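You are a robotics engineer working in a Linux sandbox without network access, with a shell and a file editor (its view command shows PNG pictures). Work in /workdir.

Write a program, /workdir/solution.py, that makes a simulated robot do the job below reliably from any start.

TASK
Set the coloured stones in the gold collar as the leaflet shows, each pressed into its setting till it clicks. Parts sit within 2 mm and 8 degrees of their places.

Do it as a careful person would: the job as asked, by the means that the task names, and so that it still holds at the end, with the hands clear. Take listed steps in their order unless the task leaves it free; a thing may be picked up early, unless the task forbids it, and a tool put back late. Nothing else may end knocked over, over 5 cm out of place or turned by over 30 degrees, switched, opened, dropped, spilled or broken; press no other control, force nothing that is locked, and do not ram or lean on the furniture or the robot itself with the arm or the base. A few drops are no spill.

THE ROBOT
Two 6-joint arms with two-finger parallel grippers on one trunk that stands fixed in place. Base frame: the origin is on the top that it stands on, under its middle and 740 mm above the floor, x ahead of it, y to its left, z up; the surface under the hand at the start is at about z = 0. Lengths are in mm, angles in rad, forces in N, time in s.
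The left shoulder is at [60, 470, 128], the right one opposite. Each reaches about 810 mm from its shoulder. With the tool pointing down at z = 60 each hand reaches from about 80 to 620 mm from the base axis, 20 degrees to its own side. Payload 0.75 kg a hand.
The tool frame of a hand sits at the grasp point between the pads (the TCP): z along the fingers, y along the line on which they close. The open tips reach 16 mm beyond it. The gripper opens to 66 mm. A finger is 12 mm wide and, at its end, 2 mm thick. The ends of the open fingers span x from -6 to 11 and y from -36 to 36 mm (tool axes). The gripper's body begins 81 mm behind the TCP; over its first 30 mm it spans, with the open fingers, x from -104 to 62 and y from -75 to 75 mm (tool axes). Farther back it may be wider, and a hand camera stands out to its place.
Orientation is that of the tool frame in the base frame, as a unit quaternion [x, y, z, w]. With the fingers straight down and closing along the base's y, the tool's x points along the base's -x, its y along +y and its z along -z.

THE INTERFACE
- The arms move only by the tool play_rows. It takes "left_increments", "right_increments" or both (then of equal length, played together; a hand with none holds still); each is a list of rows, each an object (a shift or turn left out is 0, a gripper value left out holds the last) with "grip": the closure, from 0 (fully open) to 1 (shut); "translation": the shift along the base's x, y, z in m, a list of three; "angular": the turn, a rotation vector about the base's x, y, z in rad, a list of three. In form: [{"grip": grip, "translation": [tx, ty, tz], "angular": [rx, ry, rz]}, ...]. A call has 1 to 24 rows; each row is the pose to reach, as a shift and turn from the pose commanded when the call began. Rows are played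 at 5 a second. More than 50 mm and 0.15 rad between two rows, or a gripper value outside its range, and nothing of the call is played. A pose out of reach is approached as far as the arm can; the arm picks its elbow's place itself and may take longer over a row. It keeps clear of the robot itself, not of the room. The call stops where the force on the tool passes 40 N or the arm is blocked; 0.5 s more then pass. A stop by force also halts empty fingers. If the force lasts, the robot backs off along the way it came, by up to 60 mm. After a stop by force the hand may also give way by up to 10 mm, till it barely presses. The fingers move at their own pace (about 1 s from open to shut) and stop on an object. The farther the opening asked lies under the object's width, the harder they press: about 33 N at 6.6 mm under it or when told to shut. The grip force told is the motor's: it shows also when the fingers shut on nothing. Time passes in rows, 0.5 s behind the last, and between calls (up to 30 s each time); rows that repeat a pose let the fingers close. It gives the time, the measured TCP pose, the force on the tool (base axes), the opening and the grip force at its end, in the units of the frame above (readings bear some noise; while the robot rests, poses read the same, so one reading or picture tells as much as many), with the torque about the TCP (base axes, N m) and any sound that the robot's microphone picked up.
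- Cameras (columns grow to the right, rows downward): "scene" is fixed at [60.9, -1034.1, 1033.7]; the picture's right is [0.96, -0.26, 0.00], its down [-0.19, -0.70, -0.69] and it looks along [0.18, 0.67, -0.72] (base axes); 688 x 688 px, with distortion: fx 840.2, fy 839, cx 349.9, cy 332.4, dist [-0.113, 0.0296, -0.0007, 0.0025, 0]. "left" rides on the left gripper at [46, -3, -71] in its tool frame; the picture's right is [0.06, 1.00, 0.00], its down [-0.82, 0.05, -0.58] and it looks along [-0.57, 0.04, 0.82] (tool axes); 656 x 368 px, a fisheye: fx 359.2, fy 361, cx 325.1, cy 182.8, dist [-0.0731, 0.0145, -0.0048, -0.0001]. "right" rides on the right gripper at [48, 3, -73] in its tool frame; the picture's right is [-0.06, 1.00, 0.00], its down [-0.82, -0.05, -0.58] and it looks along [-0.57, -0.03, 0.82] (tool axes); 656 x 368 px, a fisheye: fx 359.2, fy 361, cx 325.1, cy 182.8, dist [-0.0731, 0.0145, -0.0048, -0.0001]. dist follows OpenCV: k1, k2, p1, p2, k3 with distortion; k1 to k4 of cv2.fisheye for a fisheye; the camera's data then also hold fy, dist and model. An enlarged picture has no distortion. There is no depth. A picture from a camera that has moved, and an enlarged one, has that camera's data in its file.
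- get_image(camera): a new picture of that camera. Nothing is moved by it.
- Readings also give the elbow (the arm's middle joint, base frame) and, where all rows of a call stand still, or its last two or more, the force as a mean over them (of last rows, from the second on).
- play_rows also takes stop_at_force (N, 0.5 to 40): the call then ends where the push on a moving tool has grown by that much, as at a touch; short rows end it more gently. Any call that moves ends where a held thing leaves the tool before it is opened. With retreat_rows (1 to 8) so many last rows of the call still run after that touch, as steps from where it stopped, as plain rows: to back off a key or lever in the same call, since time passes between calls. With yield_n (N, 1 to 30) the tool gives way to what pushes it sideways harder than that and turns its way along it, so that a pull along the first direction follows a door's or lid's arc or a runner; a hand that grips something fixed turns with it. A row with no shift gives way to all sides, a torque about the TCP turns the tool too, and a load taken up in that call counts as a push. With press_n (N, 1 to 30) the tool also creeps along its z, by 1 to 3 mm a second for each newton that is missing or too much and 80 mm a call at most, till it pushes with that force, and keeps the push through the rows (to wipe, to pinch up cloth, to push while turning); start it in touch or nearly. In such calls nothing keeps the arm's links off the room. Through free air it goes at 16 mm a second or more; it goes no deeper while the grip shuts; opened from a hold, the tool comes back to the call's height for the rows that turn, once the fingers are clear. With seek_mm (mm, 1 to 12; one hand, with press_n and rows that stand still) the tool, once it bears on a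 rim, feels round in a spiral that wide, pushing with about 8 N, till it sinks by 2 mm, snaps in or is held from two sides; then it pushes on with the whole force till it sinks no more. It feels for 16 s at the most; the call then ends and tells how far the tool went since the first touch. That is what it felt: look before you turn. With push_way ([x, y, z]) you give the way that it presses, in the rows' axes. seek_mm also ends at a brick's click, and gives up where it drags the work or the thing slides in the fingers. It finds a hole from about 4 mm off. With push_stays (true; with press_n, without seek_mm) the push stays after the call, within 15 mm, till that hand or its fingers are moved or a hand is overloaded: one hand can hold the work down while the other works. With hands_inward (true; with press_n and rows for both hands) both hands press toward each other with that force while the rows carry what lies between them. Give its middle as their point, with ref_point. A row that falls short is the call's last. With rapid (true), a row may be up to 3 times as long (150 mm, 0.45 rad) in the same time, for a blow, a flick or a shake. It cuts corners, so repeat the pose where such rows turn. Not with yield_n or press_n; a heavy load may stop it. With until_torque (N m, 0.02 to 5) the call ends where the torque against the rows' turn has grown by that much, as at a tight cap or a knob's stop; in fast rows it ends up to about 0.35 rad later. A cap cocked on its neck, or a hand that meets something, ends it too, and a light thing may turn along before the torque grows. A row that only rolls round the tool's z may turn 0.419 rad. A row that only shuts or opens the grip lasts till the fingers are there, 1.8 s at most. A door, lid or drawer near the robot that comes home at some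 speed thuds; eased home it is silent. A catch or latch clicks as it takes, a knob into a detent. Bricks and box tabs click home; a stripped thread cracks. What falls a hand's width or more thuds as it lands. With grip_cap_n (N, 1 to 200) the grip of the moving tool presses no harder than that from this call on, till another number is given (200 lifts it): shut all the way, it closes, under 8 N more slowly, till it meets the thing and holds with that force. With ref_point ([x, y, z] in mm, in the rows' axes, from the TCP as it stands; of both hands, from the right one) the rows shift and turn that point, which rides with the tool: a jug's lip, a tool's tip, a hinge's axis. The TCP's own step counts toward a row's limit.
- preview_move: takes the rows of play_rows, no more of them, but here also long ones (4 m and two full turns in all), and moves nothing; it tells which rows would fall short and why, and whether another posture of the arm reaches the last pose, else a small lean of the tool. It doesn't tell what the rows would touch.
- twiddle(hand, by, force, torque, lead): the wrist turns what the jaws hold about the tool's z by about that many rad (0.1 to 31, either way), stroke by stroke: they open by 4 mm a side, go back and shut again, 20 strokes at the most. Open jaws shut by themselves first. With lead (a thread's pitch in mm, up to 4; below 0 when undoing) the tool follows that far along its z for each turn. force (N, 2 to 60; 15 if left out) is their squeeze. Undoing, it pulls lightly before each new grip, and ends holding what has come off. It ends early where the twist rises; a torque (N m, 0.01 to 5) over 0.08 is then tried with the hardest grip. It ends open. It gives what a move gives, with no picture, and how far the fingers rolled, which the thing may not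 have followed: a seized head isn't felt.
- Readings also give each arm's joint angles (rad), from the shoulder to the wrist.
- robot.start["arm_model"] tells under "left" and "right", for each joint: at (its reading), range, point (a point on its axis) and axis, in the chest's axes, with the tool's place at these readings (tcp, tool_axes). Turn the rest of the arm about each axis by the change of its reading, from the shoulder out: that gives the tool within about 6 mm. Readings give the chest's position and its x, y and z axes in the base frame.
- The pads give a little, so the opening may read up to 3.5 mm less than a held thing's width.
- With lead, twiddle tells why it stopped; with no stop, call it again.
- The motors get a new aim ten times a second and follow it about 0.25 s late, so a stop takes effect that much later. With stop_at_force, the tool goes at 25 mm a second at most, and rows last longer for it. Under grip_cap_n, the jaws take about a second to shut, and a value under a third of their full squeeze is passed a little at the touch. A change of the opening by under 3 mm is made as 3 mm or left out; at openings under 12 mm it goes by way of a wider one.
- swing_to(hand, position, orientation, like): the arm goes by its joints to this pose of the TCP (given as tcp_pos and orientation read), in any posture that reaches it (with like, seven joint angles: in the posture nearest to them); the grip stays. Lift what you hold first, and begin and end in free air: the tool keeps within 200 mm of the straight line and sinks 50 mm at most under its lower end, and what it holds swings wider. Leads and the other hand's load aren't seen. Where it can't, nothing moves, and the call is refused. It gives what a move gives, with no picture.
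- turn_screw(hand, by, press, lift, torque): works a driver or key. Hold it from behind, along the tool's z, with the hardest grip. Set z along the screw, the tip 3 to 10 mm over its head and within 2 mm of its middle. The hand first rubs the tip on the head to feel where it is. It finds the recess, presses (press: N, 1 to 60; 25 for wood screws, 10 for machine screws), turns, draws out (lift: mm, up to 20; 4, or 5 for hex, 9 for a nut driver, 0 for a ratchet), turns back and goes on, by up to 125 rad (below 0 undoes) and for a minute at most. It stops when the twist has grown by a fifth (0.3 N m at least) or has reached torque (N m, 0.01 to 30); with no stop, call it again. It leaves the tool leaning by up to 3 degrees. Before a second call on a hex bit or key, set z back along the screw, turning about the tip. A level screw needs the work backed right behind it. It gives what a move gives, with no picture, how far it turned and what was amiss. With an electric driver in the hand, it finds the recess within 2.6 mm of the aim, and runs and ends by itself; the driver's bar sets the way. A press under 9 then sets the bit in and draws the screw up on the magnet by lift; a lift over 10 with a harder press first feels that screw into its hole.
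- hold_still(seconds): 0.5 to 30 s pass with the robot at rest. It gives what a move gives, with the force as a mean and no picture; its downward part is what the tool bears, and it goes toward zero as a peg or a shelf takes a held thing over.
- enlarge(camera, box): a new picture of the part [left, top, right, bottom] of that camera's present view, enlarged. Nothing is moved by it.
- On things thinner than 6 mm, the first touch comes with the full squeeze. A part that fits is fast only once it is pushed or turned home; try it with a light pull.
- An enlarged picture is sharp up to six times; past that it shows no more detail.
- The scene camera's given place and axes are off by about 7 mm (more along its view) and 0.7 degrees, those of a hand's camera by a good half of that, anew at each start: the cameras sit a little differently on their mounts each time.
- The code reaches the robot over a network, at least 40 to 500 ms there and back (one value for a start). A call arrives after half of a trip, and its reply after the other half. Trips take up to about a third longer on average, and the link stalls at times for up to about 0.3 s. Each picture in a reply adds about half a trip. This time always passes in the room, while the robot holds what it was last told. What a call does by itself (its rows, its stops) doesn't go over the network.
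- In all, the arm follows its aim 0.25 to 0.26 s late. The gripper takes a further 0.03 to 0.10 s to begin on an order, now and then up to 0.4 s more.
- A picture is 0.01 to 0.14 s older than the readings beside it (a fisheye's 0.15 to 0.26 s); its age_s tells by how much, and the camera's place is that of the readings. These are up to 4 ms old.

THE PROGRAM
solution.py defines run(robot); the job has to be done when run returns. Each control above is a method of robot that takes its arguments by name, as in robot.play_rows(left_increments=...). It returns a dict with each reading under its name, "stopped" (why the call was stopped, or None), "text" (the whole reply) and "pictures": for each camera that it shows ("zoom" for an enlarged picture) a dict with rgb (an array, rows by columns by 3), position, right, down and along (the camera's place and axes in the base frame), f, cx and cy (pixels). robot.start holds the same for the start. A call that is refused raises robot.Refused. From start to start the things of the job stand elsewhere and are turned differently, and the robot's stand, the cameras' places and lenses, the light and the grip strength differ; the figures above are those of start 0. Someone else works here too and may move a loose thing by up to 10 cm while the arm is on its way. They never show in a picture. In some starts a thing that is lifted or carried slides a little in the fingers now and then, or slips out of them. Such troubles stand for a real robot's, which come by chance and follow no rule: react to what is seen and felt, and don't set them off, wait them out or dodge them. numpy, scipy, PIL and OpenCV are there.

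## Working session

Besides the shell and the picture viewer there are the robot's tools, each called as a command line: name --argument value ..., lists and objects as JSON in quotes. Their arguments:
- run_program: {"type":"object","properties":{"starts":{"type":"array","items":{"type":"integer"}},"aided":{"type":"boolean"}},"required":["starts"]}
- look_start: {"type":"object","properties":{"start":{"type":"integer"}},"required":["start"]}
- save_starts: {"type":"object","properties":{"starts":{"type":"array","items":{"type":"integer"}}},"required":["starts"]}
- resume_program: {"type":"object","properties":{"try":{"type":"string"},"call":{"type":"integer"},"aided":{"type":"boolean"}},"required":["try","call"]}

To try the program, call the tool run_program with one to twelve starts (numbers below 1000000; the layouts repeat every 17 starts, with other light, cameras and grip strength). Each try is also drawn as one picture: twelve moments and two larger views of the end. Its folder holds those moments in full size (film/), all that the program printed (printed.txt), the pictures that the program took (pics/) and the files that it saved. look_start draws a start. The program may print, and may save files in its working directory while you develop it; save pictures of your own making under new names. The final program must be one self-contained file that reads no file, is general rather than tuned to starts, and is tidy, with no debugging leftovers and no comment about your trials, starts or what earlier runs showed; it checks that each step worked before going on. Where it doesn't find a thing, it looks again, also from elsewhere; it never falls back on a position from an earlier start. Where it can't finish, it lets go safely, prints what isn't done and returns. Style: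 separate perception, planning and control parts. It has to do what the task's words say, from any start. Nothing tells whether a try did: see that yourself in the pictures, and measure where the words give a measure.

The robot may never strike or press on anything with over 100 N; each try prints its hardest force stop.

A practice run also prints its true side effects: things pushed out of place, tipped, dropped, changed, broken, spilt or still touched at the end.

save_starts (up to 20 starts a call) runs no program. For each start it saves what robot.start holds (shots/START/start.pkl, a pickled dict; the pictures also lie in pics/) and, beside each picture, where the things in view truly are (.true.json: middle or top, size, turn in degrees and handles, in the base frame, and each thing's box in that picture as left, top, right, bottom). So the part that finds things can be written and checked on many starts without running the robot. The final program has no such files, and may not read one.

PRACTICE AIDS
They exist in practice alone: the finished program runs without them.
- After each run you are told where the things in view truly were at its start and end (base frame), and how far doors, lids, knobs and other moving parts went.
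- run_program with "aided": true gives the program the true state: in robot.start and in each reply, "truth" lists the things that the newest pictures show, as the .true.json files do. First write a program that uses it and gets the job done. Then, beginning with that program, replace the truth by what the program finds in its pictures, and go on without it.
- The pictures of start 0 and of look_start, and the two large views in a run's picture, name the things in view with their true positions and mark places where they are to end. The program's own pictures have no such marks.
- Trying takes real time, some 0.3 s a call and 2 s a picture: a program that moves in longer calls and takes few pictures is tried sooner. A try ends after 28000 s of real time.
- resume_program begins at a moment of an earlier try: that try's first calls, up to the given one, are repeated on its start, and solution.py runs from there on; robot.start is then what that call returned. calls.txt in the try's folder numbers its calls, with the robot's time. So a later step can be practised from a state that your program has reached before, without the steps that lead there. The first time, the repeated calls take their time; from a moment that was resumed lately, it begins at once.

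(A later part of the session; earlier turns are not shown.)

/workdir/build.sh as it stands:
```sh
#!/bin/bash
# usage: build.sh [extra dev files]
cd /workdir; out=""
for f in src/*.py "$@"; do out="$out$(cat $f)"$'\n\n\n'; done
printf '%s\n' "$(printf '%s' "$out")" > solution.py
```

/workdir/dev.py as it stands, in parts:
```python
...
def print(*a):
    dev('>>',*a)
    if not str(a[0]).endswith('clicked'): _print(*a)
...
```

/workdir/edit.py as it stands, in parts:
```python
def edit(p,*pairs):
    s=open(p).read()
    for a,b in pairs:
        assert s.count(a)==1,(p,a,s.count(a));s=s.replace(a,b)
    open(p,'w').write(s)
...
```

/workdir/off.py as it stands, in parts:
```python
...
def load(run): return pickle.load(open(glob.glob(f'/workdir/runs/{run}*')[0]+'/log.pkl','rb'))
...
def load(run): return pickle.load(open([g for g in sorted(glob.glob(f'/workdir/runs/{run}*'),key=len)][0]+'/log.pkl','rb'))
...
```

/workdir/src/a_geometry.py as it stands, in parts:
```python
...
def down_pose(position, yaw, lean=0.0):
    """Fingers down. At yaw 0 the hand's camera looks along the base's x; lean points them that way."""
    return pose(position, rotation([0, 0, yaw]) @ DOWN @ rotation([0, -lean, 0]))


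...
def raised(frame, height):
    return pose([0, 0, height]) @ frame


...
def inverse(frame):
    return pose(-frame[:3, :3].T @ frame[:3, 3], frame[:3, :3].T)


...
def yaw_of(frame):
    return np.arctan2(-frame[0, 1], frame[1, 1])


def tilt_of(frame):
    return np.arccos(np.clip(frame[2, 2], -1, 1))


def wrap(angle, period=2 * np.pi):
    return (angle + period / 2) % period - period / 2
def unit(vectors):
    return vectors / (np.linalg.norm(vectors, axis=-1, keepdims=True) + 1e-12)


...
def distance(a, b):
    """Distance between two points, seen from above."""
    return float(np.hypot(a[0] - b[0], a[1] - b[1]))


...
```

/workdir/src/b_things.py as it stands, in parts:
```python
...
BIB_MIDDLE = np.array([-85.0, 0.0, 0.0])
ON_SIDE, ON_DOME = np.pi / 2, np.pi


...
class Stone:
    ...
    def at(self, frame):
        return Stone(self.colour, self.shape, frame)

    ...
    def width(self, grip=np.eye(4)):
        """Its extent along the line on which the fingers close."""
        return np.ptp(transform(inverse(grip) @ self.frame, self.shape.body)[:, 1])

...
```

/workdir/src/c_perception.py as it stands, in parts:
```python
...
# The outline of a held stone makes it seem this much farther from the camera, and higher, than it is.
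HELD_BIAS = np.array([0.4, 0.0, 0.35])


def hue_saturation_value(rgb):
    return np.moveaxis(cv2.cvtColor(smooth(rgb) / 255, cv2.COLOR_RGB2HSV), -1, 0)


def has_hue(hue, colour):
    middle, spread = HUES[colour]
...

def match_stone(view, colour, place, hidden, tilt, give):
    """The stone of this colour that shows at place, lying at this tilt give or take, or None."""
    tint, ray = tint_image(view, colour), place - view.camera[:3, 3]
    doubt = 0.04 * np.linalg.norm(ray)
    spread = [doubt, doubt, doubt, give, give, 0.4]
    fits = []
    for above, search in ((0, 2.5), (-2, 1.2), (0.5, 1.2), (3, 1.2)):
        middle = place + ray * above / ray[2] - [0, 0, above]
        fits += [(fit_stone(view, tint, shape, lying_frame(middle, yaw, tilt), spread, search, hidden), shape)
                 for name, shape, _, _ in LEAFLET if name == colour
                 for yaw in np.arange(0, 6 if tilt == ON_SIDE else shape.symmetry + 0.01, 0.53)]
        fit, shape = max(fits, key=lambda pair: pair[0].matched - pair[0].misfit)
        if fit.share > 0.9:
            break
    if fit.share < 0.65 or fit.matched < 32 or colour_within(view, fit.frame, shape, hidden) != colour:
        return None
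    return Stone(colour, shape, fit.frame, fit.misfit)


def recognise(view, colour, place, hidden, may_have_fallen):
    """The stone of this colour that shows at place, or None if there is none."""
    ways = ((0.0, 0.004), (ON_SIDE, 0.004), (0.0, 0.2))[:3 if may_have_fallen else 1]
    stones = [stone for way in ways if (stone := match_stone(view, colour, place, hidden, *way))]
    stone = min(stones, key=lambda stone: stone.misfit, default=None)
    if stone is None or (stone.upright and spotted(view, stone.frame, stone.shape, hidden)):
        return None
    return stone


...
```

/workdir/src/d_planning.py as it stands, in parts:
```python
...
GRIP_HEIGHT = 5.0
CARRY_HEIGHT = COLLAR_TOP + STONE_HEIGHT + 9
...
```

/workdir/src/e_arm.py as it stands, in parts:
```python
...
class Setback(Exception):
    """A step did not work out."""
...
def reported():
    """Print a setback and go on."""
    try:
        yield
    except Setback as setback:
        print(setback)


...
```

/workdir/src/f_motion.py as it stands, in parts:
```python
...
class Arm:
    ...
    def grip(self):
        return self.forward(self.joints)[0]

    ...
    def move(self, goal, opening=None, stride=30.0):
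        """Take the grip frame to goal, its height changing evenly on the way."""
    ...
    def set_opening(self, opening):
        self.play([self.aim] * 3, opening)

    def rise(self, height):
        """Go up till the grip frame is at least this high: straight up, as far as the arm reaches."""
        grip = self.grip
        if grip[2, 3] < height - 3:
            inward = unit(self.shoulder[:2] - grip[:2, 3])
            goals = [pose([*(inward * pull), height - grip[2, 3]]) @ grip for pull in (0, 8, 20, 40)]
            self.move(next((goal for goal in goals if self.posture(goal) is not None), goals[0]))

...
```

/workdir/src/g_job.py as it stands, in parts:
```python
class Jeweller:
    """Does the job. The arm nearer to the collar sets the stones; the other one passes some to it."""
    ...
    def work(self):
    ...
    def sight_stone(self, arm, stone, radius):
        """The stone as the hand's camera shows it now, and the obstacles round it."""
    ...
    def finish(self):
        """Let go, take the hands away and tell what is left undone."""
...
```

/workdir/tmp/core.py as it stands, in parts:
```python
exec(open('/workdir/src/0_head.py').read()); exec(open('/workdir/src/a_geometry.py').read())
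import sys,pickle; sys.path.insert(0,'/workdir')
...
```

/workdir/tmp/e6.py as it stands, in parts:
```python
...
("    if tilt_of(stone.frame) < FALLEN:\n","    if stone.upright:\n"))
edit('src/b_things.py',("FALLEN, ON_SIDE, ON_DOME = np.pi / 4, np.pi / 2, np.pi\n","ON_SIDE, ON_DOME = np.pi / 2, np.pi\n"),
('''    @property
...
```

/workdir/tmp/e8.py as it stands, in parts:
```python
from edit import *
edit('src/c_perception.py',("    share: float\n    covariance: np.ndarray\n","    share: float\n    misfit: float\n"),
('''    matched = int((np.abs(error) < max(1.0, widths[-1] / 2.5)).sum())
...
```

```bash
cd /workdir; cat src/g_job.py; cat dev.py
```

```text
class Jeweller:
    """Does the job. The arm nearer to the collar sets the stones; the other one passes some to it."""

    def __init__(self, robot):
        self.robot = robot
        self.arms = [Arm(robot, "left"), Arm(robot, "right")]
        self.settings = [Setting(colour, shape, radius, np.radians(angle))
                         for colour, shape, radius, angles in LEAFLET for angle in angles]
        self.stones, self.last_seen, self.places, self.fallen = [], [], [], set()
        self.collar = self.setter = self.working = None

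    def work(self):
        for arm in sorted(self.arms, key=lambda arm: abs(arm.grip[1, 3])):
            arm.move(plan_parking(arm), Arm.FULL_OPENING)
        self.locate_collar()
        for setting in self.settings:
            for _ in range(8):
                try:
                    self.fill(setting)
                    break
                except Setback as setback:
                    print(f"{setting}: {setback}")
                    self.recover()

    def fill(self, setting):
        if not setting.filled:
            stone = self.find(setting.kind)
            arm, yaw = self.arm_for(stone.place), yaw_of(self.collar @ setting.local)
            for _ in range(5):
                self.pick(arm, stone, yaw)
                if arm is self.setter and np.allclose(arm.load.frame[:3, :3], DOWN, atol=0.1):
                    break
                stone, arm = self.put_down(arm), self.setter
            else:
                raise Setback("the stone could not be taken upright")
            self.insert(setting)
        if not setting.clicked:
            self.press_home(setting)
        print(f"{setting}: clicked")

    # --- Sharing the bench ---

    def arm_for(self, place):
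        if distance(place, self.setter.shoulder) < Arm.REACH - 25:
            return self.setter
        return min(self.arms, key=lambda arm: distance(place, arm.shoulder))

    def use(self, arm):
        """Park the other arm and make this one ready."""
        if self.working not in (None, arm):
            self.park()
        self.working = arm
        if not arm.calibration.sightings:
            self.calibrate(arm)

    def park(self):
        self.working.rise(CARRY_HEIGHT + 25)
        self.working.move(plan_parking(self.working), Arm.FULL_OPENING)
        self.working = None

    def recover(self):
        """Bring the working hand back to a known state: empty and above the work."""
        arm = self.working
        if arm is None:
            return
        with reported():
            if arm.holds():
                self.put_down(arm)
        if arm.load:
            self.fallen.add(arm.load.colour)
            self.last_seen, opening, arm.load = [arm.grip[:3, 3]], arm.load.width() + 7, None
            with reported():
                arm.set_opening(opening)
        with reported():
            arm.rise(CARRY_HEIGHT + 15)

    # --- Finding the collar ---

    def locate_collar(self):
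        for _ in range(3):
            view = View(self.robot.get_image(camera="scene")["pictures"]["scene"])
            rough, score = find_collar(view, (300, 0), 330, np.radians(np.arange(-180, 180, 6)))
            if score > 0.45:
                yaws = yaw_of(rough) + np.radians(np.arange(-5, 6))
                self.collar = find_collar(view, rough[:2, 3], 10, yaws)[0]
                self.setter = min(self.arms, key=lambda arm: distance(rough[:3, 3], arm.shoulder))
                self.places = search_places(self.collar)
                return
        raise Setback("the collar is not in view")

    def sight_collar(self, arm, view, start, spread, widths, pivot):
        """The collar's frame as this view shows it, or None."""
        hidden = arm.hidden(view)
        standing = [(self.collar @ setting.local, setting.shape) for setting in self.settings if setting.filled]
        if arm.load:
            standing.append((arm.held.frame, arm.load.shape))
        cover_stones(hidden, view, standing)
        empty = [setting for setting in self.settings if not setting.filled]
        fit = fit_collar(view, start, spread, widths, hidden, empty, pivot)
        return fit.frame if fit.share >= 0.5 and fit.matched >= 50 else None

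    def sight_setting(self, setting, learn=True):
        """A setting's frame as the setter's camera shows it now; its calibration may learn from that."""
        arm, view, seat = self.setter, self.setter.look(), self.collar @ setting.local
        collar = self.sight_collar(arm, view, self.collar, [2, 2, 2, 0.01, 0.01, 0.01], (12, 8, 4, 3, 2),
                                   setting.local[:3, 3])
        if collar is None:
            return seat
        seen = inverse(view.camera) @ collar @ setting.local
        if learn:
            arm.calibration.add(arm.joints, seen, seat)
        return arm.calibration.camera(arm.joints) @ seen

    def calibrate(self, arm):
        """Learn where the arm's fingers and camera truly are by looking at the collar from several sides."""
        bib, yaw = transform(self.collar, BIB_MIDDLE), yaw_of(self.collar)
        ahead = yaw if arm is self.setter else np.arctan2(*(bib - arm.shoulder)[1::-1])
        brightest = 0
        for height, turn in ((120, 0), (90, 1), (90, -1), (70, 0.5), (140, -0.5), (100, 1.5), (100, -1.5)):
            grip = plan_view(arm, self.collar, bib, height, ahead + turn)
            if grip is None or len(arm.calibration.sightings) >= 3:
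                continue
            arm.move(grip, Arm.FULL_OPENING)
            view = arm.look()
            fingers = copy(view)
            fingers.rgb = brightest = np.maximum(brightest, view.rgb)
            fit = fit_fingers(fingers, arm.grip, arm.opening)
            if fit.share > 0.7:
                arm.calibration.grip_in_camera = inverse(view.camera) @ fit.frame
            rough, _ = find_collar(view, self.collar[:2, 3], 56, yaw + np.radians(np.arange(-10, 11, 2)), 0.8)
            for start in (rough, self.collar):
                spread, widths = [10, 10, 10, 0.06, 0.06, 0.06], (20, 14, 8, 4, 3, 2)
                collar = self.sight_collar(arm, view, start, spread, widths, BIB_MIDDLE)
                if collar is not None:
                    arm.calibration.add(arm.joints, inverse(view.camera) @ collar @ pose(BIB_MIDDLE),
                                        self.collar @ pose(BIB_MIDDLE))
                    break
        if not arm.calibration.sightings:
            raise Setback(f"the {arm.side} camera does not make out the collar")

    # --- Finding stones ---

    def find(self, kind):
        """A loose stone of this kind, searching the bench if none is known."""
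        for _ in range(len(self.last_seen) + len(self.places)):
            if any(stone.kind == kind for stone in self.stones):
                break
            if self.last_seen:
                self.survey(self.last_seen.pop())
            else:
                self.places.append(self.places.pop(0))
                self.survey(self.places[-1])
        if not any(stone.kind == kind for stone in self.stones):
            self.fallen.add(kind[0])
            raise Setback("no such stone was found")
        return min((stone for stone in self.stones if stone.kind == kind),
                   key=lambda stone: distance(stone.place, self.setter.shoulder))

    def loose_patches(self, view, middle, radius):
        """The patches near middle that are not stones in their settings."""
        seats = [transform(self.collar @ setting.local, [0, 0, 0]) for setting in self.settings if setting.filled]
        return [(colour, place) for colour, place in stone_patches(view, self.collar, middle, radius + 15)
                if distance(place, middle) < radius and all(distance(place, seat) > 10 for seat in seats)]

    def note(self, stone):
        self.stones = [known for known in self.stones if distance(known.place, stone.place) > 12] + [stone]

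    def survey(self, middle):
        """Look over the bench round middle and note the stones there."""
        arm = min(self.arms, key=lambda arm: distance(middle, arm.shoulder))
        self.use(arm)
        grip = plan_view(arm, self.collar, middle, 180, yaw_of(self.collar))
        if grip is None:
            return
        arm.rise(CARRY_HEIGHT + 15)
        arm.move(grip, Arm.FULL_OPENING)
        places = [place for _, place in self.loose_patches(arm.look(), middle, 170)]
        while places:
            group = [place for place in places if distance(place, places[0]) < 130]
            places = [place for place in places if distance(place, places[0]) >= 130]
            view = arm.look(np.vstack([around(place, 22) for place in group]))
            hidden = arm.hidden(view)
            for colour, place in self.loose_patches(view, middle, 170):
                stone = recognise(view, colour, place, hidden, colour in self.fallen)
                if stone:
                    self.note(stone)

    def sight_stone(self, arm, stone, radius):
        """The stone as the hand's camera shows it now, and the obstacles round it."""
        view = arm.look(around(stone.place, radius))
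        hidden = arm.hidden(view)
        places = [place for colour, place in self.loose_patches(view, stone.place, radius) if colour == stone.colour]
        for place in sorted(places, key=lambda place: distance(place, stone.place)):
            seen = recognise(view, stone.colour, place, hidden, stone.colour in self.fallen)
            if seen and seen.kind == stone.kind:
                return seen, obstacles_around(view, seen, hidden)
        raise Setback("the stone is not where it was")

    # --- Handling stones ---

    def pick(self, arm, stone, best_yaw):
        """Take a stone, looking at it again from above and, if it stands upright, from close by."""
        self.use(arm)
        self.stones.remove(stone)
        self.last_seen = [stone.place]
        lean = 0.0 if arm is self.setter else PASSING_LEAN
        standing = stone if stone.upright else stone.at(lying_frame(stone.place, yaw_of(stone.frame), 0))
        grasp = plan_grasp(arm, self.collar, standing, np.zeros((0, 3)), best_yaw, lean)
        arm.rise(CARRY_HEIGHT + 10)
        arm.move(backed(grasp.grip, CARRY_HEIGHT + 15 - grasp.grip[2, 3]), Arm.FULL_OPENING)
        stone, obstacles = self.sight_stone(arm, stone, 50)
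        grasp = plan_grasp(arm, self.collar, stone, obstacles, yaw_of(grasp.grip), lean)
        if np.linalg.norm(difference(grasp.grip, arm.grip)[3:]) > 0.3:
            arm.move(backed(grasp.grip, CARRY_HEIGHT + 5 - grasp.grip[2, 3]), grasp.opening)
        arm.move(backed(grasp.grip, 16), grasp.opening)
        if stone.upright:
            stone, _ = self.sight_stone(arm, stone, 20)
        self.take(arm, stone, grasp.hold)
        self.last_seen = []

    def take(self, arm, stone, hold):
        """From just above a stone, lower the open fingers round it and shut them."""
        frame = stone.frame_like(arm.grip @ hold)
        grip = frame @ inverse(hold)
        extra = -0.3
        for _ in range(5):
            arm.approach(grip, 8)
            arm.lower(arm.grip[2, 3] - grip[2, 3] + extra)
            short = arm.grip[2, 3] - grip[2, 3]
            if -1.8 < short < 1.2:
                break
            extra += 0.6 * np.clip(short, -2, 2)
        if short > 1.5:
            raise Setback("the fingers did not get down beside the stone")
        arm.set_opening(0)
        middle = transform(inverse(arm.grip), stone.place) * [1, 0, 1]
        pitch = rotation_vector(arm.grip[:3, :3].T @ grip[:3, :3])[1]
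        held = pose(middle, rotation([0, pitch, 0]) @ hold[:3, :3]) @ pose([0, 0, -STONE_HEIGHT / 2])
        arm.load = stone.at(held)
        if not arm.holds():
            raise Setback("the fingers did not close on the stone")

    def carry(self, arm, frame):
        """Take the held stone, just clear of everything, to above this frame."""
        arm.rise(CARRY_HEIGHT + GRIP_HEIGHT)
        arm.move(raised(frame, CARRY_HEIGHT - arm.load.at(frame).bottom) @ inverse(arm.load.frame))
        if not arm.holds():
            raise Setback("the stone slipped out of the fingers")

    def let_go(self, arm):
        """Open the fingers just clear of the held stone and lift them; gives the stone as it was left."""
        stone = arm.held
        arm.set_opening(arm.load.width() + 6)
        arm.load = None
        arm.rise(arm.grip[2, 3] + 22)
        return stone

    def put_down(self, arm):
        """Set the held stone down on the board, and give it as it lies there."""
        taken = [stone.place for stone in self.stones]
        for _ in range(3):
            frame = plan_rest(arm, self.collar, taken)
            self.carry(arm, frame)
            arm.move(raised(frame, 5) @ inverse(arm.load.frame))
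            arm.lower(arm.held.bottom - BOARD_TOP + 3)
            if arm.held.bottom < BOARD_TOP + 6:
                stone = self.let_go(arm)
                self.note(stone)
                return stone
            taken.append(arm.held.place)
        raise Setback("there is no free place on the board")

    def measure_load(self, arm):
        """See how the stone sits between the fingers."""
        view = arm.look(around(arm.held.place, 19))
        frame = fit_held_stone(view, arm.held, arm.hidden(view))
        if frame is None:
            raise Setback("the stone does not sit well in the fingers")
        arm.load.frame = inverse(arm.grip) @ frame

    def insert(self, setting):
        """Lower the held stone into its setting and let go of it."""
        arm, seat = self.setter, self.collar @ setting.local
        arm.clicked = False
        for _ in range(2):
            self.carry(arm, seat @ pose([setting.radius - 38, 0, 0]))
            self.measure_load(arm)
            self.carry(arm, seat)
            aim = pose([*NUDGES[setting.misses % len(NUDGES)], BEZEL_HEIGHT])
            arm.approach(self.sight_setting(setting) @ aim, 3.5, arm.load.frame)
            rim = self.sight_setting(setting) @ aim
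            arm.line_up(rim[:3, 3], arm.load.frame, 0.35)
            arm.lower(arm.held.frame[2, 3] - rim[2, 3] + 6)
            grip = inverse(self.sight_setting(setting, learn=False)) @ arm.grip
            foot = (grip @ arm.load.frame)[:3, 3]
            if foot[2] > BEZEL_HEIGHT + 4:
                self.put_down(arm)
                self.lift_out(setting)
                raise Setback("a stone already lay in the setting")
            sunk = foot[2] < BEZEL_HEIGHT - 1.7 or grip[2, 3] < BEZEL_HEIGHT + 1.4
            if arm.clicked or (sunk and np.hypot(*foot[:2]) < 1.2):
                setting.filled, setting.clicked = True, arm.clicked
                self.let_go(arm)
                return
            setting.misses += 1
            print(f"{setting}: the stone met the bezel's rim")
        raise Setback("the stone does not go into its setting")

    def go_over(self, setting, opening):
        """Bring the setter's empty fingers over a setting, and give the setting's frame."""
        arm, seat = self.setter, self.collar @ setting.local
        self.use(arm)
        if distance(arm.grip[:3, 3], seat[:3, 3]) > 10:
            arm.rise(CARRY_HEIGHT + 10)
            arm.move(down_pose(transform(seat, [0, 0, 30]), yaw_of(seat)))
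        arm.set_opening(opening)
        return self.sight_setting(setting)

    def press_home(self, setting):
        """Press on the stone with the shut fingers till it clicks."""
        arm = self.setter
        seat = self.go_over(setting, 0)
        top = down_pose(transform(seat, [0, 0, STONE_HEIGHT + 2]), yaw_of(seat))
        arm.clicked = False
        for _ in range(3):
            arm.approach(top, 4)
            arm.lower(arm.grip[2, 3] - top[2, 3] + 6)
            if not arm.clicked and arm.grip[2, 3] < top[2, 3] - 3.5:
                setting.filled, self.last_seen = False, [top[:3, 3]]
                raise Setback("the stone is not in its setting")
            with reported():
                arm.press(36)
            setting.clicked = arm.clicked
            arm.rise(CARRY_HEIGHT + 10)
            if setting.clicked:
                return
        self.fallen.add(setting.colour)
        self.lift_out(setting)
        raise Setback("no click was heard")

    def lift_out(self, setting):
        """Take a stone that lies loose in a setting and put it on the board."""
        seat = self.go_over(setting, 2 * setting.shape.half_width + 9)
        setting.filled, self.last_seen = False, [seat[:3, 3]]
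        self.take(self.setter, Stone(setting.colour, setting.shape, raised(seat, 1.5)),
                  pose([0, 0, GRIP_HEIGHT], DOWN))
        self.put_down(self.setter)

    def finish(self):
        """Let go, take the hands away and tell what is left undone."""
        self.recover()
        if self.working:
            with reported():
                self.park()
        undone = [str(setting) for setting in self.settings if not setting.clicked]
        print("Not done: " + "; ".join(undone) if undone else "All stones are set and have clicked.")


def run(robot):
    jeweller = Jeweller(robot)
    with reported():
        jeweller.work()
    jeweller.finish()
import pickle,time,sys,traceback
np.set_printoptions(suppress=True,linewidth=200,precision=2)
LOG=[];MOVES=[];OUT=open('dev.txt','w');T0=time.time()
DEG=np.r_[1,1,1,57.3,57.3,57.3]
_print=print
def dev(*a): _print(*a,file=OUT,flush=True)
def print(*a):
    dev('>>',*a)
    if not str(a[0]).endswith('clicked'): _print(*a)
class Spy:
    def __init__(s,robot): s._r=robot;s.start=robot.start;s.Refused=robot.Refused;s.last=None;s.n=0
    def __getattr__(s,n):
        f=getattr(s._r,n)
        def g(**k):
            r=f(**k);s.last=r;s.n+=1
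            odd=[l for l in r['text'].split('\n') if not l.startswith(('left_','right_','chest','time','truth','every row','stops so far','right joints','left joints')) and n not in('enlarge','get_image')]
            if odd: dev('   TEXT',s.n,[o[:300] for o in odd])
            return r
        return g
def wrapm(cls,name,after):
    f=getattr(cls,name)
    def g(self,*a,**k):
        r=f(self,*a,**k);after(self,r,*a,**k);return r
    setattr(cls,name,g)
def _look(self,v,points=None):
    r=self.robot.last;tag=sys._getframe(2).f_code.co_name;tag=tag if tag!='sight_setting' else ('sits' if not sys._getframe(2).f_locals['learn'] else sys._getframe(4).f_code.co_name);pic=dict(list(r['pictures'].values())[0]);pic['rgb']=cv2.imencode('.png',np.asarray(pic['rgb']))[1]
    LOG.append(dict(tag=tag,call=self.robot.n,side=self.side,pic=pic,camera=v.camera,joints=self.joints,opening=self.opening,truth=r.get('truth'),grip=self.grip,load=copy(self.load) and (self.load.colour,self.load.shape.name,self.load.frame.copy()),collar=JOB.collar,filled=[x.filled for x in JOB.settings]))
    dev(f' [{len(LOG)-1}] call {self.robot.n} {self.side} {tag}',truth_of(self) if tag not in('survey','calibrate') else '')
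wrapm(Arm,'look',_look)
def _mv(self,r,goal,*a,**k):
    d=difference(self.grip,goal);MOVES.append((self.side,self.joints,self.posture(goal),self.lag.values,d,sys._getframe(2).f_code.co_name))
    if np.linalg.norm(d[:3])>4: dev('  move off',d*DEG,sys._getframe(2).f_code.co_name)
wrapm(Arm,'move',_mv)
def truth_of(arm):
    T=[t for t in arm.robot.last.get('truth') or [] if t['name'].endswith('stone')]
    t=min(T,key=lambda t:np.linalg.norm(t['centre']-arm.grip[:3,3]),default=None)
    return t and (t['name'],t['centre'],t['yaw'],t['tilt'])
def _lower(self,r,depth):
    f=self.grip@self.load.frame if self.load else self.grip
    near=min((JOB.collar@x.local for x in JOB.settings),key=lambda s:distance(s[:3,3],f[:3,3]))
    dev('  lowered',round(depth,1),transform(inverse(near),f[:3,3]),self.push,sys._getframe(2).f_code.co_name)
wrapm(Arm,'lower',_lower)
def _lu(self,r,target,offset,tolerance=0):
    f,j=self.forward(self.joints,offset);way=j[:3,1]/j[2,1];dev('  lined',target-f[:3,3]-way*(target[2]-f[2,3]),'call',self.robot.n)
wrapm(Arm,'line_up',_lu)
def _play(self,r,*a,**k):
    if sys._getframe(2).f_code.co_name=='press': dev('    push',round(self.push),round(self.grip[2,3],1),self.clicked)
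wrapm(Arm,'play',_play)
LEARN=[]
wrapm(Lag,'learn',lambda s,r,*a:LEARN.append((float(np.sign(s.kinematics.points[1][1])),)+a))
def _ss(self,r,setting,learn=True):
    if not learn: dev('  SITS',setting.shape.name,transform(inverse(r),(self.setter.grip@self.setter.load.frame)[:3,3]),'gripz',self.setter.load.frame[2,3].round(1))
wrapm(Jeweller,'sight_setting',_ss)
def wrapf(name,after):
    f=globals()[name]
    def g(*a,**k):
        r=f(*a,**k);after(r,*a,**k);return r
    globals()[name]=g
wrapf('fit_collar',lambda r,v,st,sp,w,h,e,piv:dev('  collar',difference(r.frame@pose(piv),JOB.collar@pose(piv))*DEG,r.matched,round(r.share,2)))
wrapf('fit_fingers',lambda r,v,g,o:dev('  fingers',(inverse(g)@r.frame)[:3,3],round(r.share,2)))
wrapf('recognise',lambda r,v,c,p,h,f:dev('  rec',c,p.round(),r and (r.shape.name,r.place.round(1),round(np.degrees(np.arctan2(r.frame[1,0],r.frame[0,0]))),'tilt',round(np.degrees(tilt_of(r.frame))),round(r.misfit,2))) if r or c!='white' else None)
wrapf('fit_held_stone',lambda r,v,st,h:dev('  load',r is not None and ((inverse(st.frame)@r)[:3,3],np.degrees(rotation_vector((inverse(st.frame)@r)[:3,:3])))))
wrapm(Jeweller,'take',lambda s,r,arm,*a:dev('  picked',arm.load,arm.load.frame[:3,3],arm.opening,'call',s.robot.n))
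def run(robot):
    global JOB
    robot=Spy(robot);JOB=Jeweller(robot)
    try:
        try: JOB.work()
        except Setback as e: print(e)
        JOB.finish()
    finally:
        pickle.dump((LOG,MOVES),open('log.pkl','wb'));pickle.dump(LEARN,open('learn.pkl','wb'));dev('real',round(time.time()-T0),'cpu',round(time.process_time()))
```

```bash
cd /workdir; cat drop.py; echo ------; cat tumble.py; echo -----; cat tmp/t22.py; echo ----; cat off.py; ls runs | tail -30
```

```text
# drop experiment: pick stones, let them fall at random places, report how they land
def run(robot):
    global JOB
    robot=Spy(robot);J=JOB=Jeweller(robot);rng=np.random.default_rng(int(abs(robot.start['right_tcp_pos'][0])*10))
    try:
        for arm in sorted(J.arms,key=lambda arm:abs(arm.grip[1,3])): arm.move(plan_parking(arm),66)
        J.locate_collar();arm=J.setter;J.survey(J.places[0])
        for stone in list(J.stones):
            for rep in range(1):
                J.pick(arm,stone,0);arm.rise(CARRY_HEIGHT+GRIP_HEIGHT)
                a=rng.uniform(-1.2,1.2);goal=transform(J.collar,collar_point(rng.uniform(66,112),np.float64(a)));goal[2]=47
                way=unit(goal[:2]-arm.grip[:2,3]);yaw=yaw_of(arm.grip)
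                arm.move(down_pose([*(goal[:2]-50*way),47],yaw));w=arm.load.width()
                rows=arm.rows
                def r2(aims,opening=None):
                    R=rows(aims,opening);R['right_increments'][1]['grip']=1-(w+8)/66;return R
                arm.rows=r2;arm.load=None;arm.move(down_pose([*(goal[:2]+50*way),47],yaw));del arm.rows
                arm.rise(90);arm.move(down_pose([goal[0]-20,goal[1],90],0),66);v=arm.look(around([*goal[:2],27],50))
                _print(stone,goal.round(),[(t['name'],t['centre'],t['tilt']) for t in robot.last['truth'] if t['name']==str(stone) and distance(t['centre'],goal)<90])
        for p,y in(((230,-110),0),((230,-30),0),((260,-70),-1)):
            arm.move(plan_view(arm,J.collar,np.array([*p,21.]),110,y),66);arm.look();arm.look(around([*p,25],70))
    finally: pickle.dump((LOG,MOVES),open('log.pkl','wb'))
------
# experiment: turn stones on their sides and domes, look at them from several poses, leave them on the board/plate/bench
def looks(J,arm,place):
    for h,y in((180,0),(100,1.0)):
        g=plan_view(arm,J.collar,np.array([*place[:2],21.]),h,y)
        if g is not None: arm.rise(70);arm.move(g,66);arm.look(around(place,40))
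    arm.move(down_pose([*place[:2],57],0.3),66);arm.look(around(place,50))
    arm.move(down_pose([*place[:2],42],0.3),40);arm.look(around(place,22));arm.rise(60)
FLIP=pose([0,0,12],rotation([np.pi,0,0]))
def run(robot):
    global JOB
    robot=Spy(robot);J=JOB=Jeweller(robot);rng=np.random.default_rng(int(abs(robot.start['right_tcp_pos'][0])*10))
    try:
        for arm in sorted(J.arms,key=lambda arm:abs(arm.grip[1,3])): arm.move(plan_parking(arm),66)
        J.locate_collar();arm=J.setter;J.survey(J.places[0]);J.fallen=set(TINTS)
        sight=J.sight_stone
        def flipped(arm,stone,radius):
            s,o=sight(arm,stone,radius);return s.at(s.frame@FLIP),o
        spots=[(-100,-100),(-20,-20),(-95,0),(-20,25),(-60,-80),(-75,45),(-175,-40)]
        for n,stone in enumerate(list(J.stones)):
          try:
            J.sight_stone=sight;J.fallen=set(TINTS);J.pick(arm,stone,0);stone=J.put_down(arm)
            for step in range(2):
                J.sight_stone=flipped;J.pick(arm,stone,0);stone=J.put_down(arm);looks(J,arm,stone.place)
                _print(stone,step,truth_of(arm))
            J.sight_stone=sight;J.fallen=set();J.pick(arm,stone,0)
            goal=transform(J.collar,[*spots[n%7],0]);arm.rise(55);arm.move(down_pose([*goal[:2],44],0));J.let_go(arm);looks(J,arm,goal+[0,0,6]);_print(stone,'left',truth_of(arm))
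          except Setback as e: _print(stone,e);J.recover()
    finally: pickle.dump((LOG,MOVES),open('log.pkl','wb'))
-----
exec(open('/workdir/off.py').read())
ims=[];tot=0;miss=[];wrong=[];mis=[];t0=time.time()
for run in sys.argv[1:]:
  L,M=load(run);sh=world_shift(L)
  for i,l in enumerate(L):
    if l['tag'] not in('survey','sight_stone'): continue
    v=V(l)
    if v.model: continue
    h=hid(v,l);T=[t for t in l['truth'] if t['name'].endswith('stone')]
    mid=v.on_plane(v.size/2,10);R=170 if l['tag']=='survey' else 35
    found=[]
    for col,q in stone_patches(v,l['collar'],mid,R):
        r=recognise(v,col,q,h,False)
        if r: found.append(r)
    for r in found:
        t=min(T,key=lambda t:distance(np.array(t['centre'])+sh,r.place),default=None)
        if t is None or distance(np.array(t['centre'])+sh,r.place)>20 or t['name']!=str(r):
            wrong.append((run,i,str(r),t and t['name'],round(r.misfit,2)));ims.append(overlay(v,r.frame,r.shape,size=200))
    for t in T:
        p=np.array(t['centre'])+sh;px=v.pixels(around(p,16))
        if p[2]>25 or not v.shows(px,5).all() or sample(h,px).any() or distance(p,mid)>R-15: continue
        tot+=1;ok=[r for r in found if str(r)==t['name'] and distance(p,r.place)<20]
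        if not ok:
            miss.append((run,i,t['name']));ims.append(overlay(v,level_pose(p-[0,0,6],np.radians(t['yaw']+90)),SH[t['name'].split()[1]],size=200))
        else: mis.append(min(r.misfit for r in ok))
print(tot,'miss',miss,'wrong',wrong,np.percentile(mis,[50,90,97,100]),time.time()-t0)
if ims: save(ims[:18],6)
----
exec(open('/workdir/solution.py').read())
import pickle,time,glob,sys
from PIL import Image
np.set_printoptions(suppress=True,linewidth=200,precision=2)
SH={x.name:x for x in(ROUND,SQUARE,OVAL)}
def load(run): return pickle.load(open(glob.glob(f'/workdir/runs/{run}*')[0]+'/log.pkl','rb'))
def V(l):
    p=dict(l['pic']);p['rgb']=cv2.imdecode(p['rgb'],1);v=View(p);v.camera=l['camera'];return v
def hid(v,l): return finger_mask(v,l['grip'],l['opening'])
def overlay(v,frame,shape,tint=None,size=330,crop=True):
    tc=inverse(v.camera)@frame;pts,px,n=silhouette(v,tc,shape);im=v.rgb.clip(0,255).astype(np.uint8).copy()
    c=px.mean(0);r=max(np.abs(px-c).max()*1.4,20);k=size/(2*r)
    im=cv2.warpAffine(im,np.array([[k,0,size/2-k*c[0]],[0,k,size/2-k*c[1]]]),(size,size),flags=cv2.INTER_CUBIC)
    res=np.zeros(len(px))
    if tint is not None:
        fo,cl=falling_edges(tint,px,n,max(2.5,.5*v.focal[0]/tc[2,3]),.5);res=((fo-px)*n).sum(1)
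    for a,b,e in zip(px,n,res):
        a=(a-c)*k+size/2;cv2.line(im,tuple(a.round().astype(int)),tuple((a+b*e*k*8).round().astype(int)),(255,255,0),1)
    return im
def save(ims,cols=4):
    ims=ims+[ims[0]*0]*(-len(ims)%cols);Image.fromarray(np.vstack([np.hstack(ims[i:i+cols]) for i in range(0,len(ims),cols)])).save('/workdir/tmp/m.png')
def load(run): return pickle.load(open([g for g in sorted(glob.glob(f'/workdir/runs/{run}*'),key=len)][0]+'/log.pkl','rb'))
def world_shift(L):
    """estimated world minus true world, from seated stones at the end"""
    T=[t for t in L[-1]['truth'] if t['name'].endswith('stone') and t['centre'][2]==27]
    S=[Setting(c,sh,r,np.radians(a)) for c,sh,r,an in LEAFLET for a in an];d=[]
    for l in L[::-1][:30]:
      for t in l['truth']:
        if t['name'].endswith('stone') and t['centre'][2]==27:
            c=[(l['collar']@s.local)[:3,3]+[0,0,6]-t['centre'] for s in S if t['name']==f'{s.colour} {s.shape.name} stone']
            d.append(min(c,key=np.linalg.norm))
    return np.median(d,axis=0)
018_start4
018_start7
018_start8
019_start4
020_start0
020_start11
020_start13
020_start14
020_start15
020_start5
021_start4
021_start5
022_start0
022_start16
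022_start2
022_start3
023_start103
023_start214
023_start325
023_start436
023_start547
023_start658
023_start769
023_start880
024_start12
024_start4
025_start11
025_start4
026_start11
026_start4
```

```bash
cd /workdir; cp -r src bak/src_07; cat > tmp/e1.py <<'EOF'
from edit import *
edit('src/b_things.py',('ON_SIDE, ON_DOME = np.pi / 2, np.pi\n',''))
edit('src/a_geometry.py',('''def tilt_of(frame):
    return np.arccos(np.clip(frame[2, 2], -1, 1))


''',''))
edit('src/c_perception.py',
('''HELD_BIAS = np.array([0.4, 0.0, 0.35])
''','''HELD_BIAS = np.array([0.4, 0.0, 0.35])

# Ways in which a stone may lie: its tilt, give or take how much, and the handicap on its misfit.
STANDING = (0.0, 0.004, 0.0)
LEANING = (0.0, 0.2, 0.03)
ON_SIDE = (np.pi / 2, 0.004, 0.0)
ON_DOME = (np.pi, 0.004, 0.065)
'''),
('''def match_stone(view, colour, place, hidden, tilt, give):
    """The stone of this colour that shows at place, lying at this tilt give or take, or None."""
''','''def match_stone(view, colour, place, hidden, way):
    """The stone of this colour that shows at place, lying this way, or None."""
    tilt, give, handicap = way
'''),
('6 if tilt == ON_SIDE else','6 if way == ON_SIDE else'),
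('return Stone(colour, shape, fit.frame, fit.misfit)','return Stone(colour, shape, fit.frame, fit.misfit + handicap)'),
('''def recognise(view, colour, place, hidden, may_have_fallen):
    """The stone of this colour that shows at place, or None if there is none."""
    ways = ((0.0, 0.004), (ON_SIDE, 0.004), (0.0, 0.2))[:3 if may_have_fallen else 1]
    stones = [stone for way in ways if (stone := match_stone(view, colour, place, hidden, *way))]
''','''def recognise(view, colour, place, hidden, ways):
    """The stone of this colour that shows at place, lying in one of these ways, or None."""
    stones = [stone for way in ways if (stone := match_stone(view, colour, place, hidden, way))]
'''))
edit('src/g_job.py',
('''    def note(self, stone):''','''    def ways(self, colour):
        return [STANDING, LEANING, ON_SIDE, ON_DOME] if colour in self.fallen else [STANDING]

    def note(self, stone):'''),
('hidden, colour in self.fallen)','hidden, self.ways(colour))'),
('''        for place in sorted(places, key=lambda place: distance(place, stone.place)):
            seen = recognise(view, stone.colour, place, hidden, stone.colour in self.fallen)
''','''        ways = [ON_DOME] if stone.frame[2, 2] < -0.95 else self.ways(stone.colour)
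        for place in sorted(places, key=lambda place: distance(place, stone.place)):
            seen = recognise(view, stone.colour, place, hidden, ways)
'''),
('''            stone, _ = self.sight_stone(arm, stone, 20)
''','''            stone, _ = self.sight_stone(arm, stone, 20)
            if not stone.upright:
                self.note(stone)
                raise Setback("the stone does not stand upright")
'''),
('''    with reported():
        jeweller.work()
    jeweller.finish()''','''    try:
        with reported():
            jeweller.work()
    finally:
        jeweller.finish()'''))
edit('dev.py',("round(np.degrees(tilt_of(r.frame)))","round(np.degrees(np.arccos(np.clip(r.frame[2,2],-1,1))))"))
edit('tmp/t22.py',("recognise(v,col,q,h,False)","recognise(v,col,q,h,[STANDING])"))
EOF
PYTHONPATH=. python tmp/e1.py && ./build.sh && python -c "import solution"; cat runs/026_start11/printed.txt | tail -30; tail -3 runs/026_start11/calls.txt
```

```text
red square stone 0 ('red square stone', [199.0, 32.0, 24.0], -57.0, 0)
red square stone 1 ('red square stone', [199.0, 32.0, 24.0], -57.0, 0)
red square stone left ('red square stone', [222.0, -170.0, 24.0], -84.0, 0)
red oval stone 0 ('red oval stone', [200.0, 35.0, 24.0], -37.0, 0)
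red oval stone the fingers did not close on the stone
yellow round stone 0 ('yellow round stone', [191.0, 5.0, 24.0], -10.0, 0)
yellow round stone 1 ('yellow round stone', [196.0, 3.0, 26.0], -117.0, 90)
yellow round stone the stone is not where it was
blue oval stone 0 ('red oval stone', [197.0, 41.0, 24.0], -39.0, 0)
blue oval stone 1 None
blue oval stone left ('blue oval stone', [317.0, -29.0, 24.0], -68.0, 0)
white round stone 0 ('red oval stone', [189.0, 46.0, 24.0], -37.0, 0)
white round stone 1 ('red oval stone', [189.0, 46.0, 24.0], -37.0, 0)
white round stone left ('white round stone', [253.0, -158.0, 27.0], 89.0, 146)
white round stone the fingers did not close on the stone
575 907.5 s play_rows
576 910.0 s play_rows
577 911.6 s play_rows
```

```bash
cd /workdir; cat > slip.py <<'EOF'
# experiment: let some stones fall during the carry, in the real flow
RNG=np.random.default_rng(5);DROPPED=[]
_carry=Jeweller.carry
def carry(self,arm,frame):
    who=sys._getframe(1).f_code.co_name
    if len(DROPPED)<6 and distance(arm.grip[:3,3],frame[:3,3])>90 and RNG.random()<0.45:
        DROPPED.append(1);w=arm.load.width();name=str(arm.load)
        arm.rise(CARRY_HEIGHT+GRIP_HEIGHT)
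        goal=raised(frame, CARRY_HEIGHT - arm.load.at(frame).bottom) @ inverse(arm.load.frame)
        share=RNG.uniform(0.2,1.0);way=goal[:2,3]-arm.grip[:2,3];p=arm.grip[:2,3]+share*way;u=unit(way);z=goal[2,3];yaw=yaw_of(goal)
        try:
            arm.move(down_pose([*(p-45*u),z],yaw))
            rows=arm.rows
            def r2(aims,opening=None):
                R=rows(aims,opening);R[f'{arm.side}_increments'][1]['grip']=1-(w+8)/66;return R
            arm.rows=r2
            try: arm.move(down_pose([*(p+45*u),z],yaw))
            finally: del arm.rows
        finally: arm.set_opening(0)
        print('INJECTED DROP',name,who,p.round())
        raise Setback('dropped')
    return _carry(self,arm,frame)
Jeweller.carry=carry
EOF
./build.sh dev.py slip.py; python -c "import solution"
```

```text
(no output)
```

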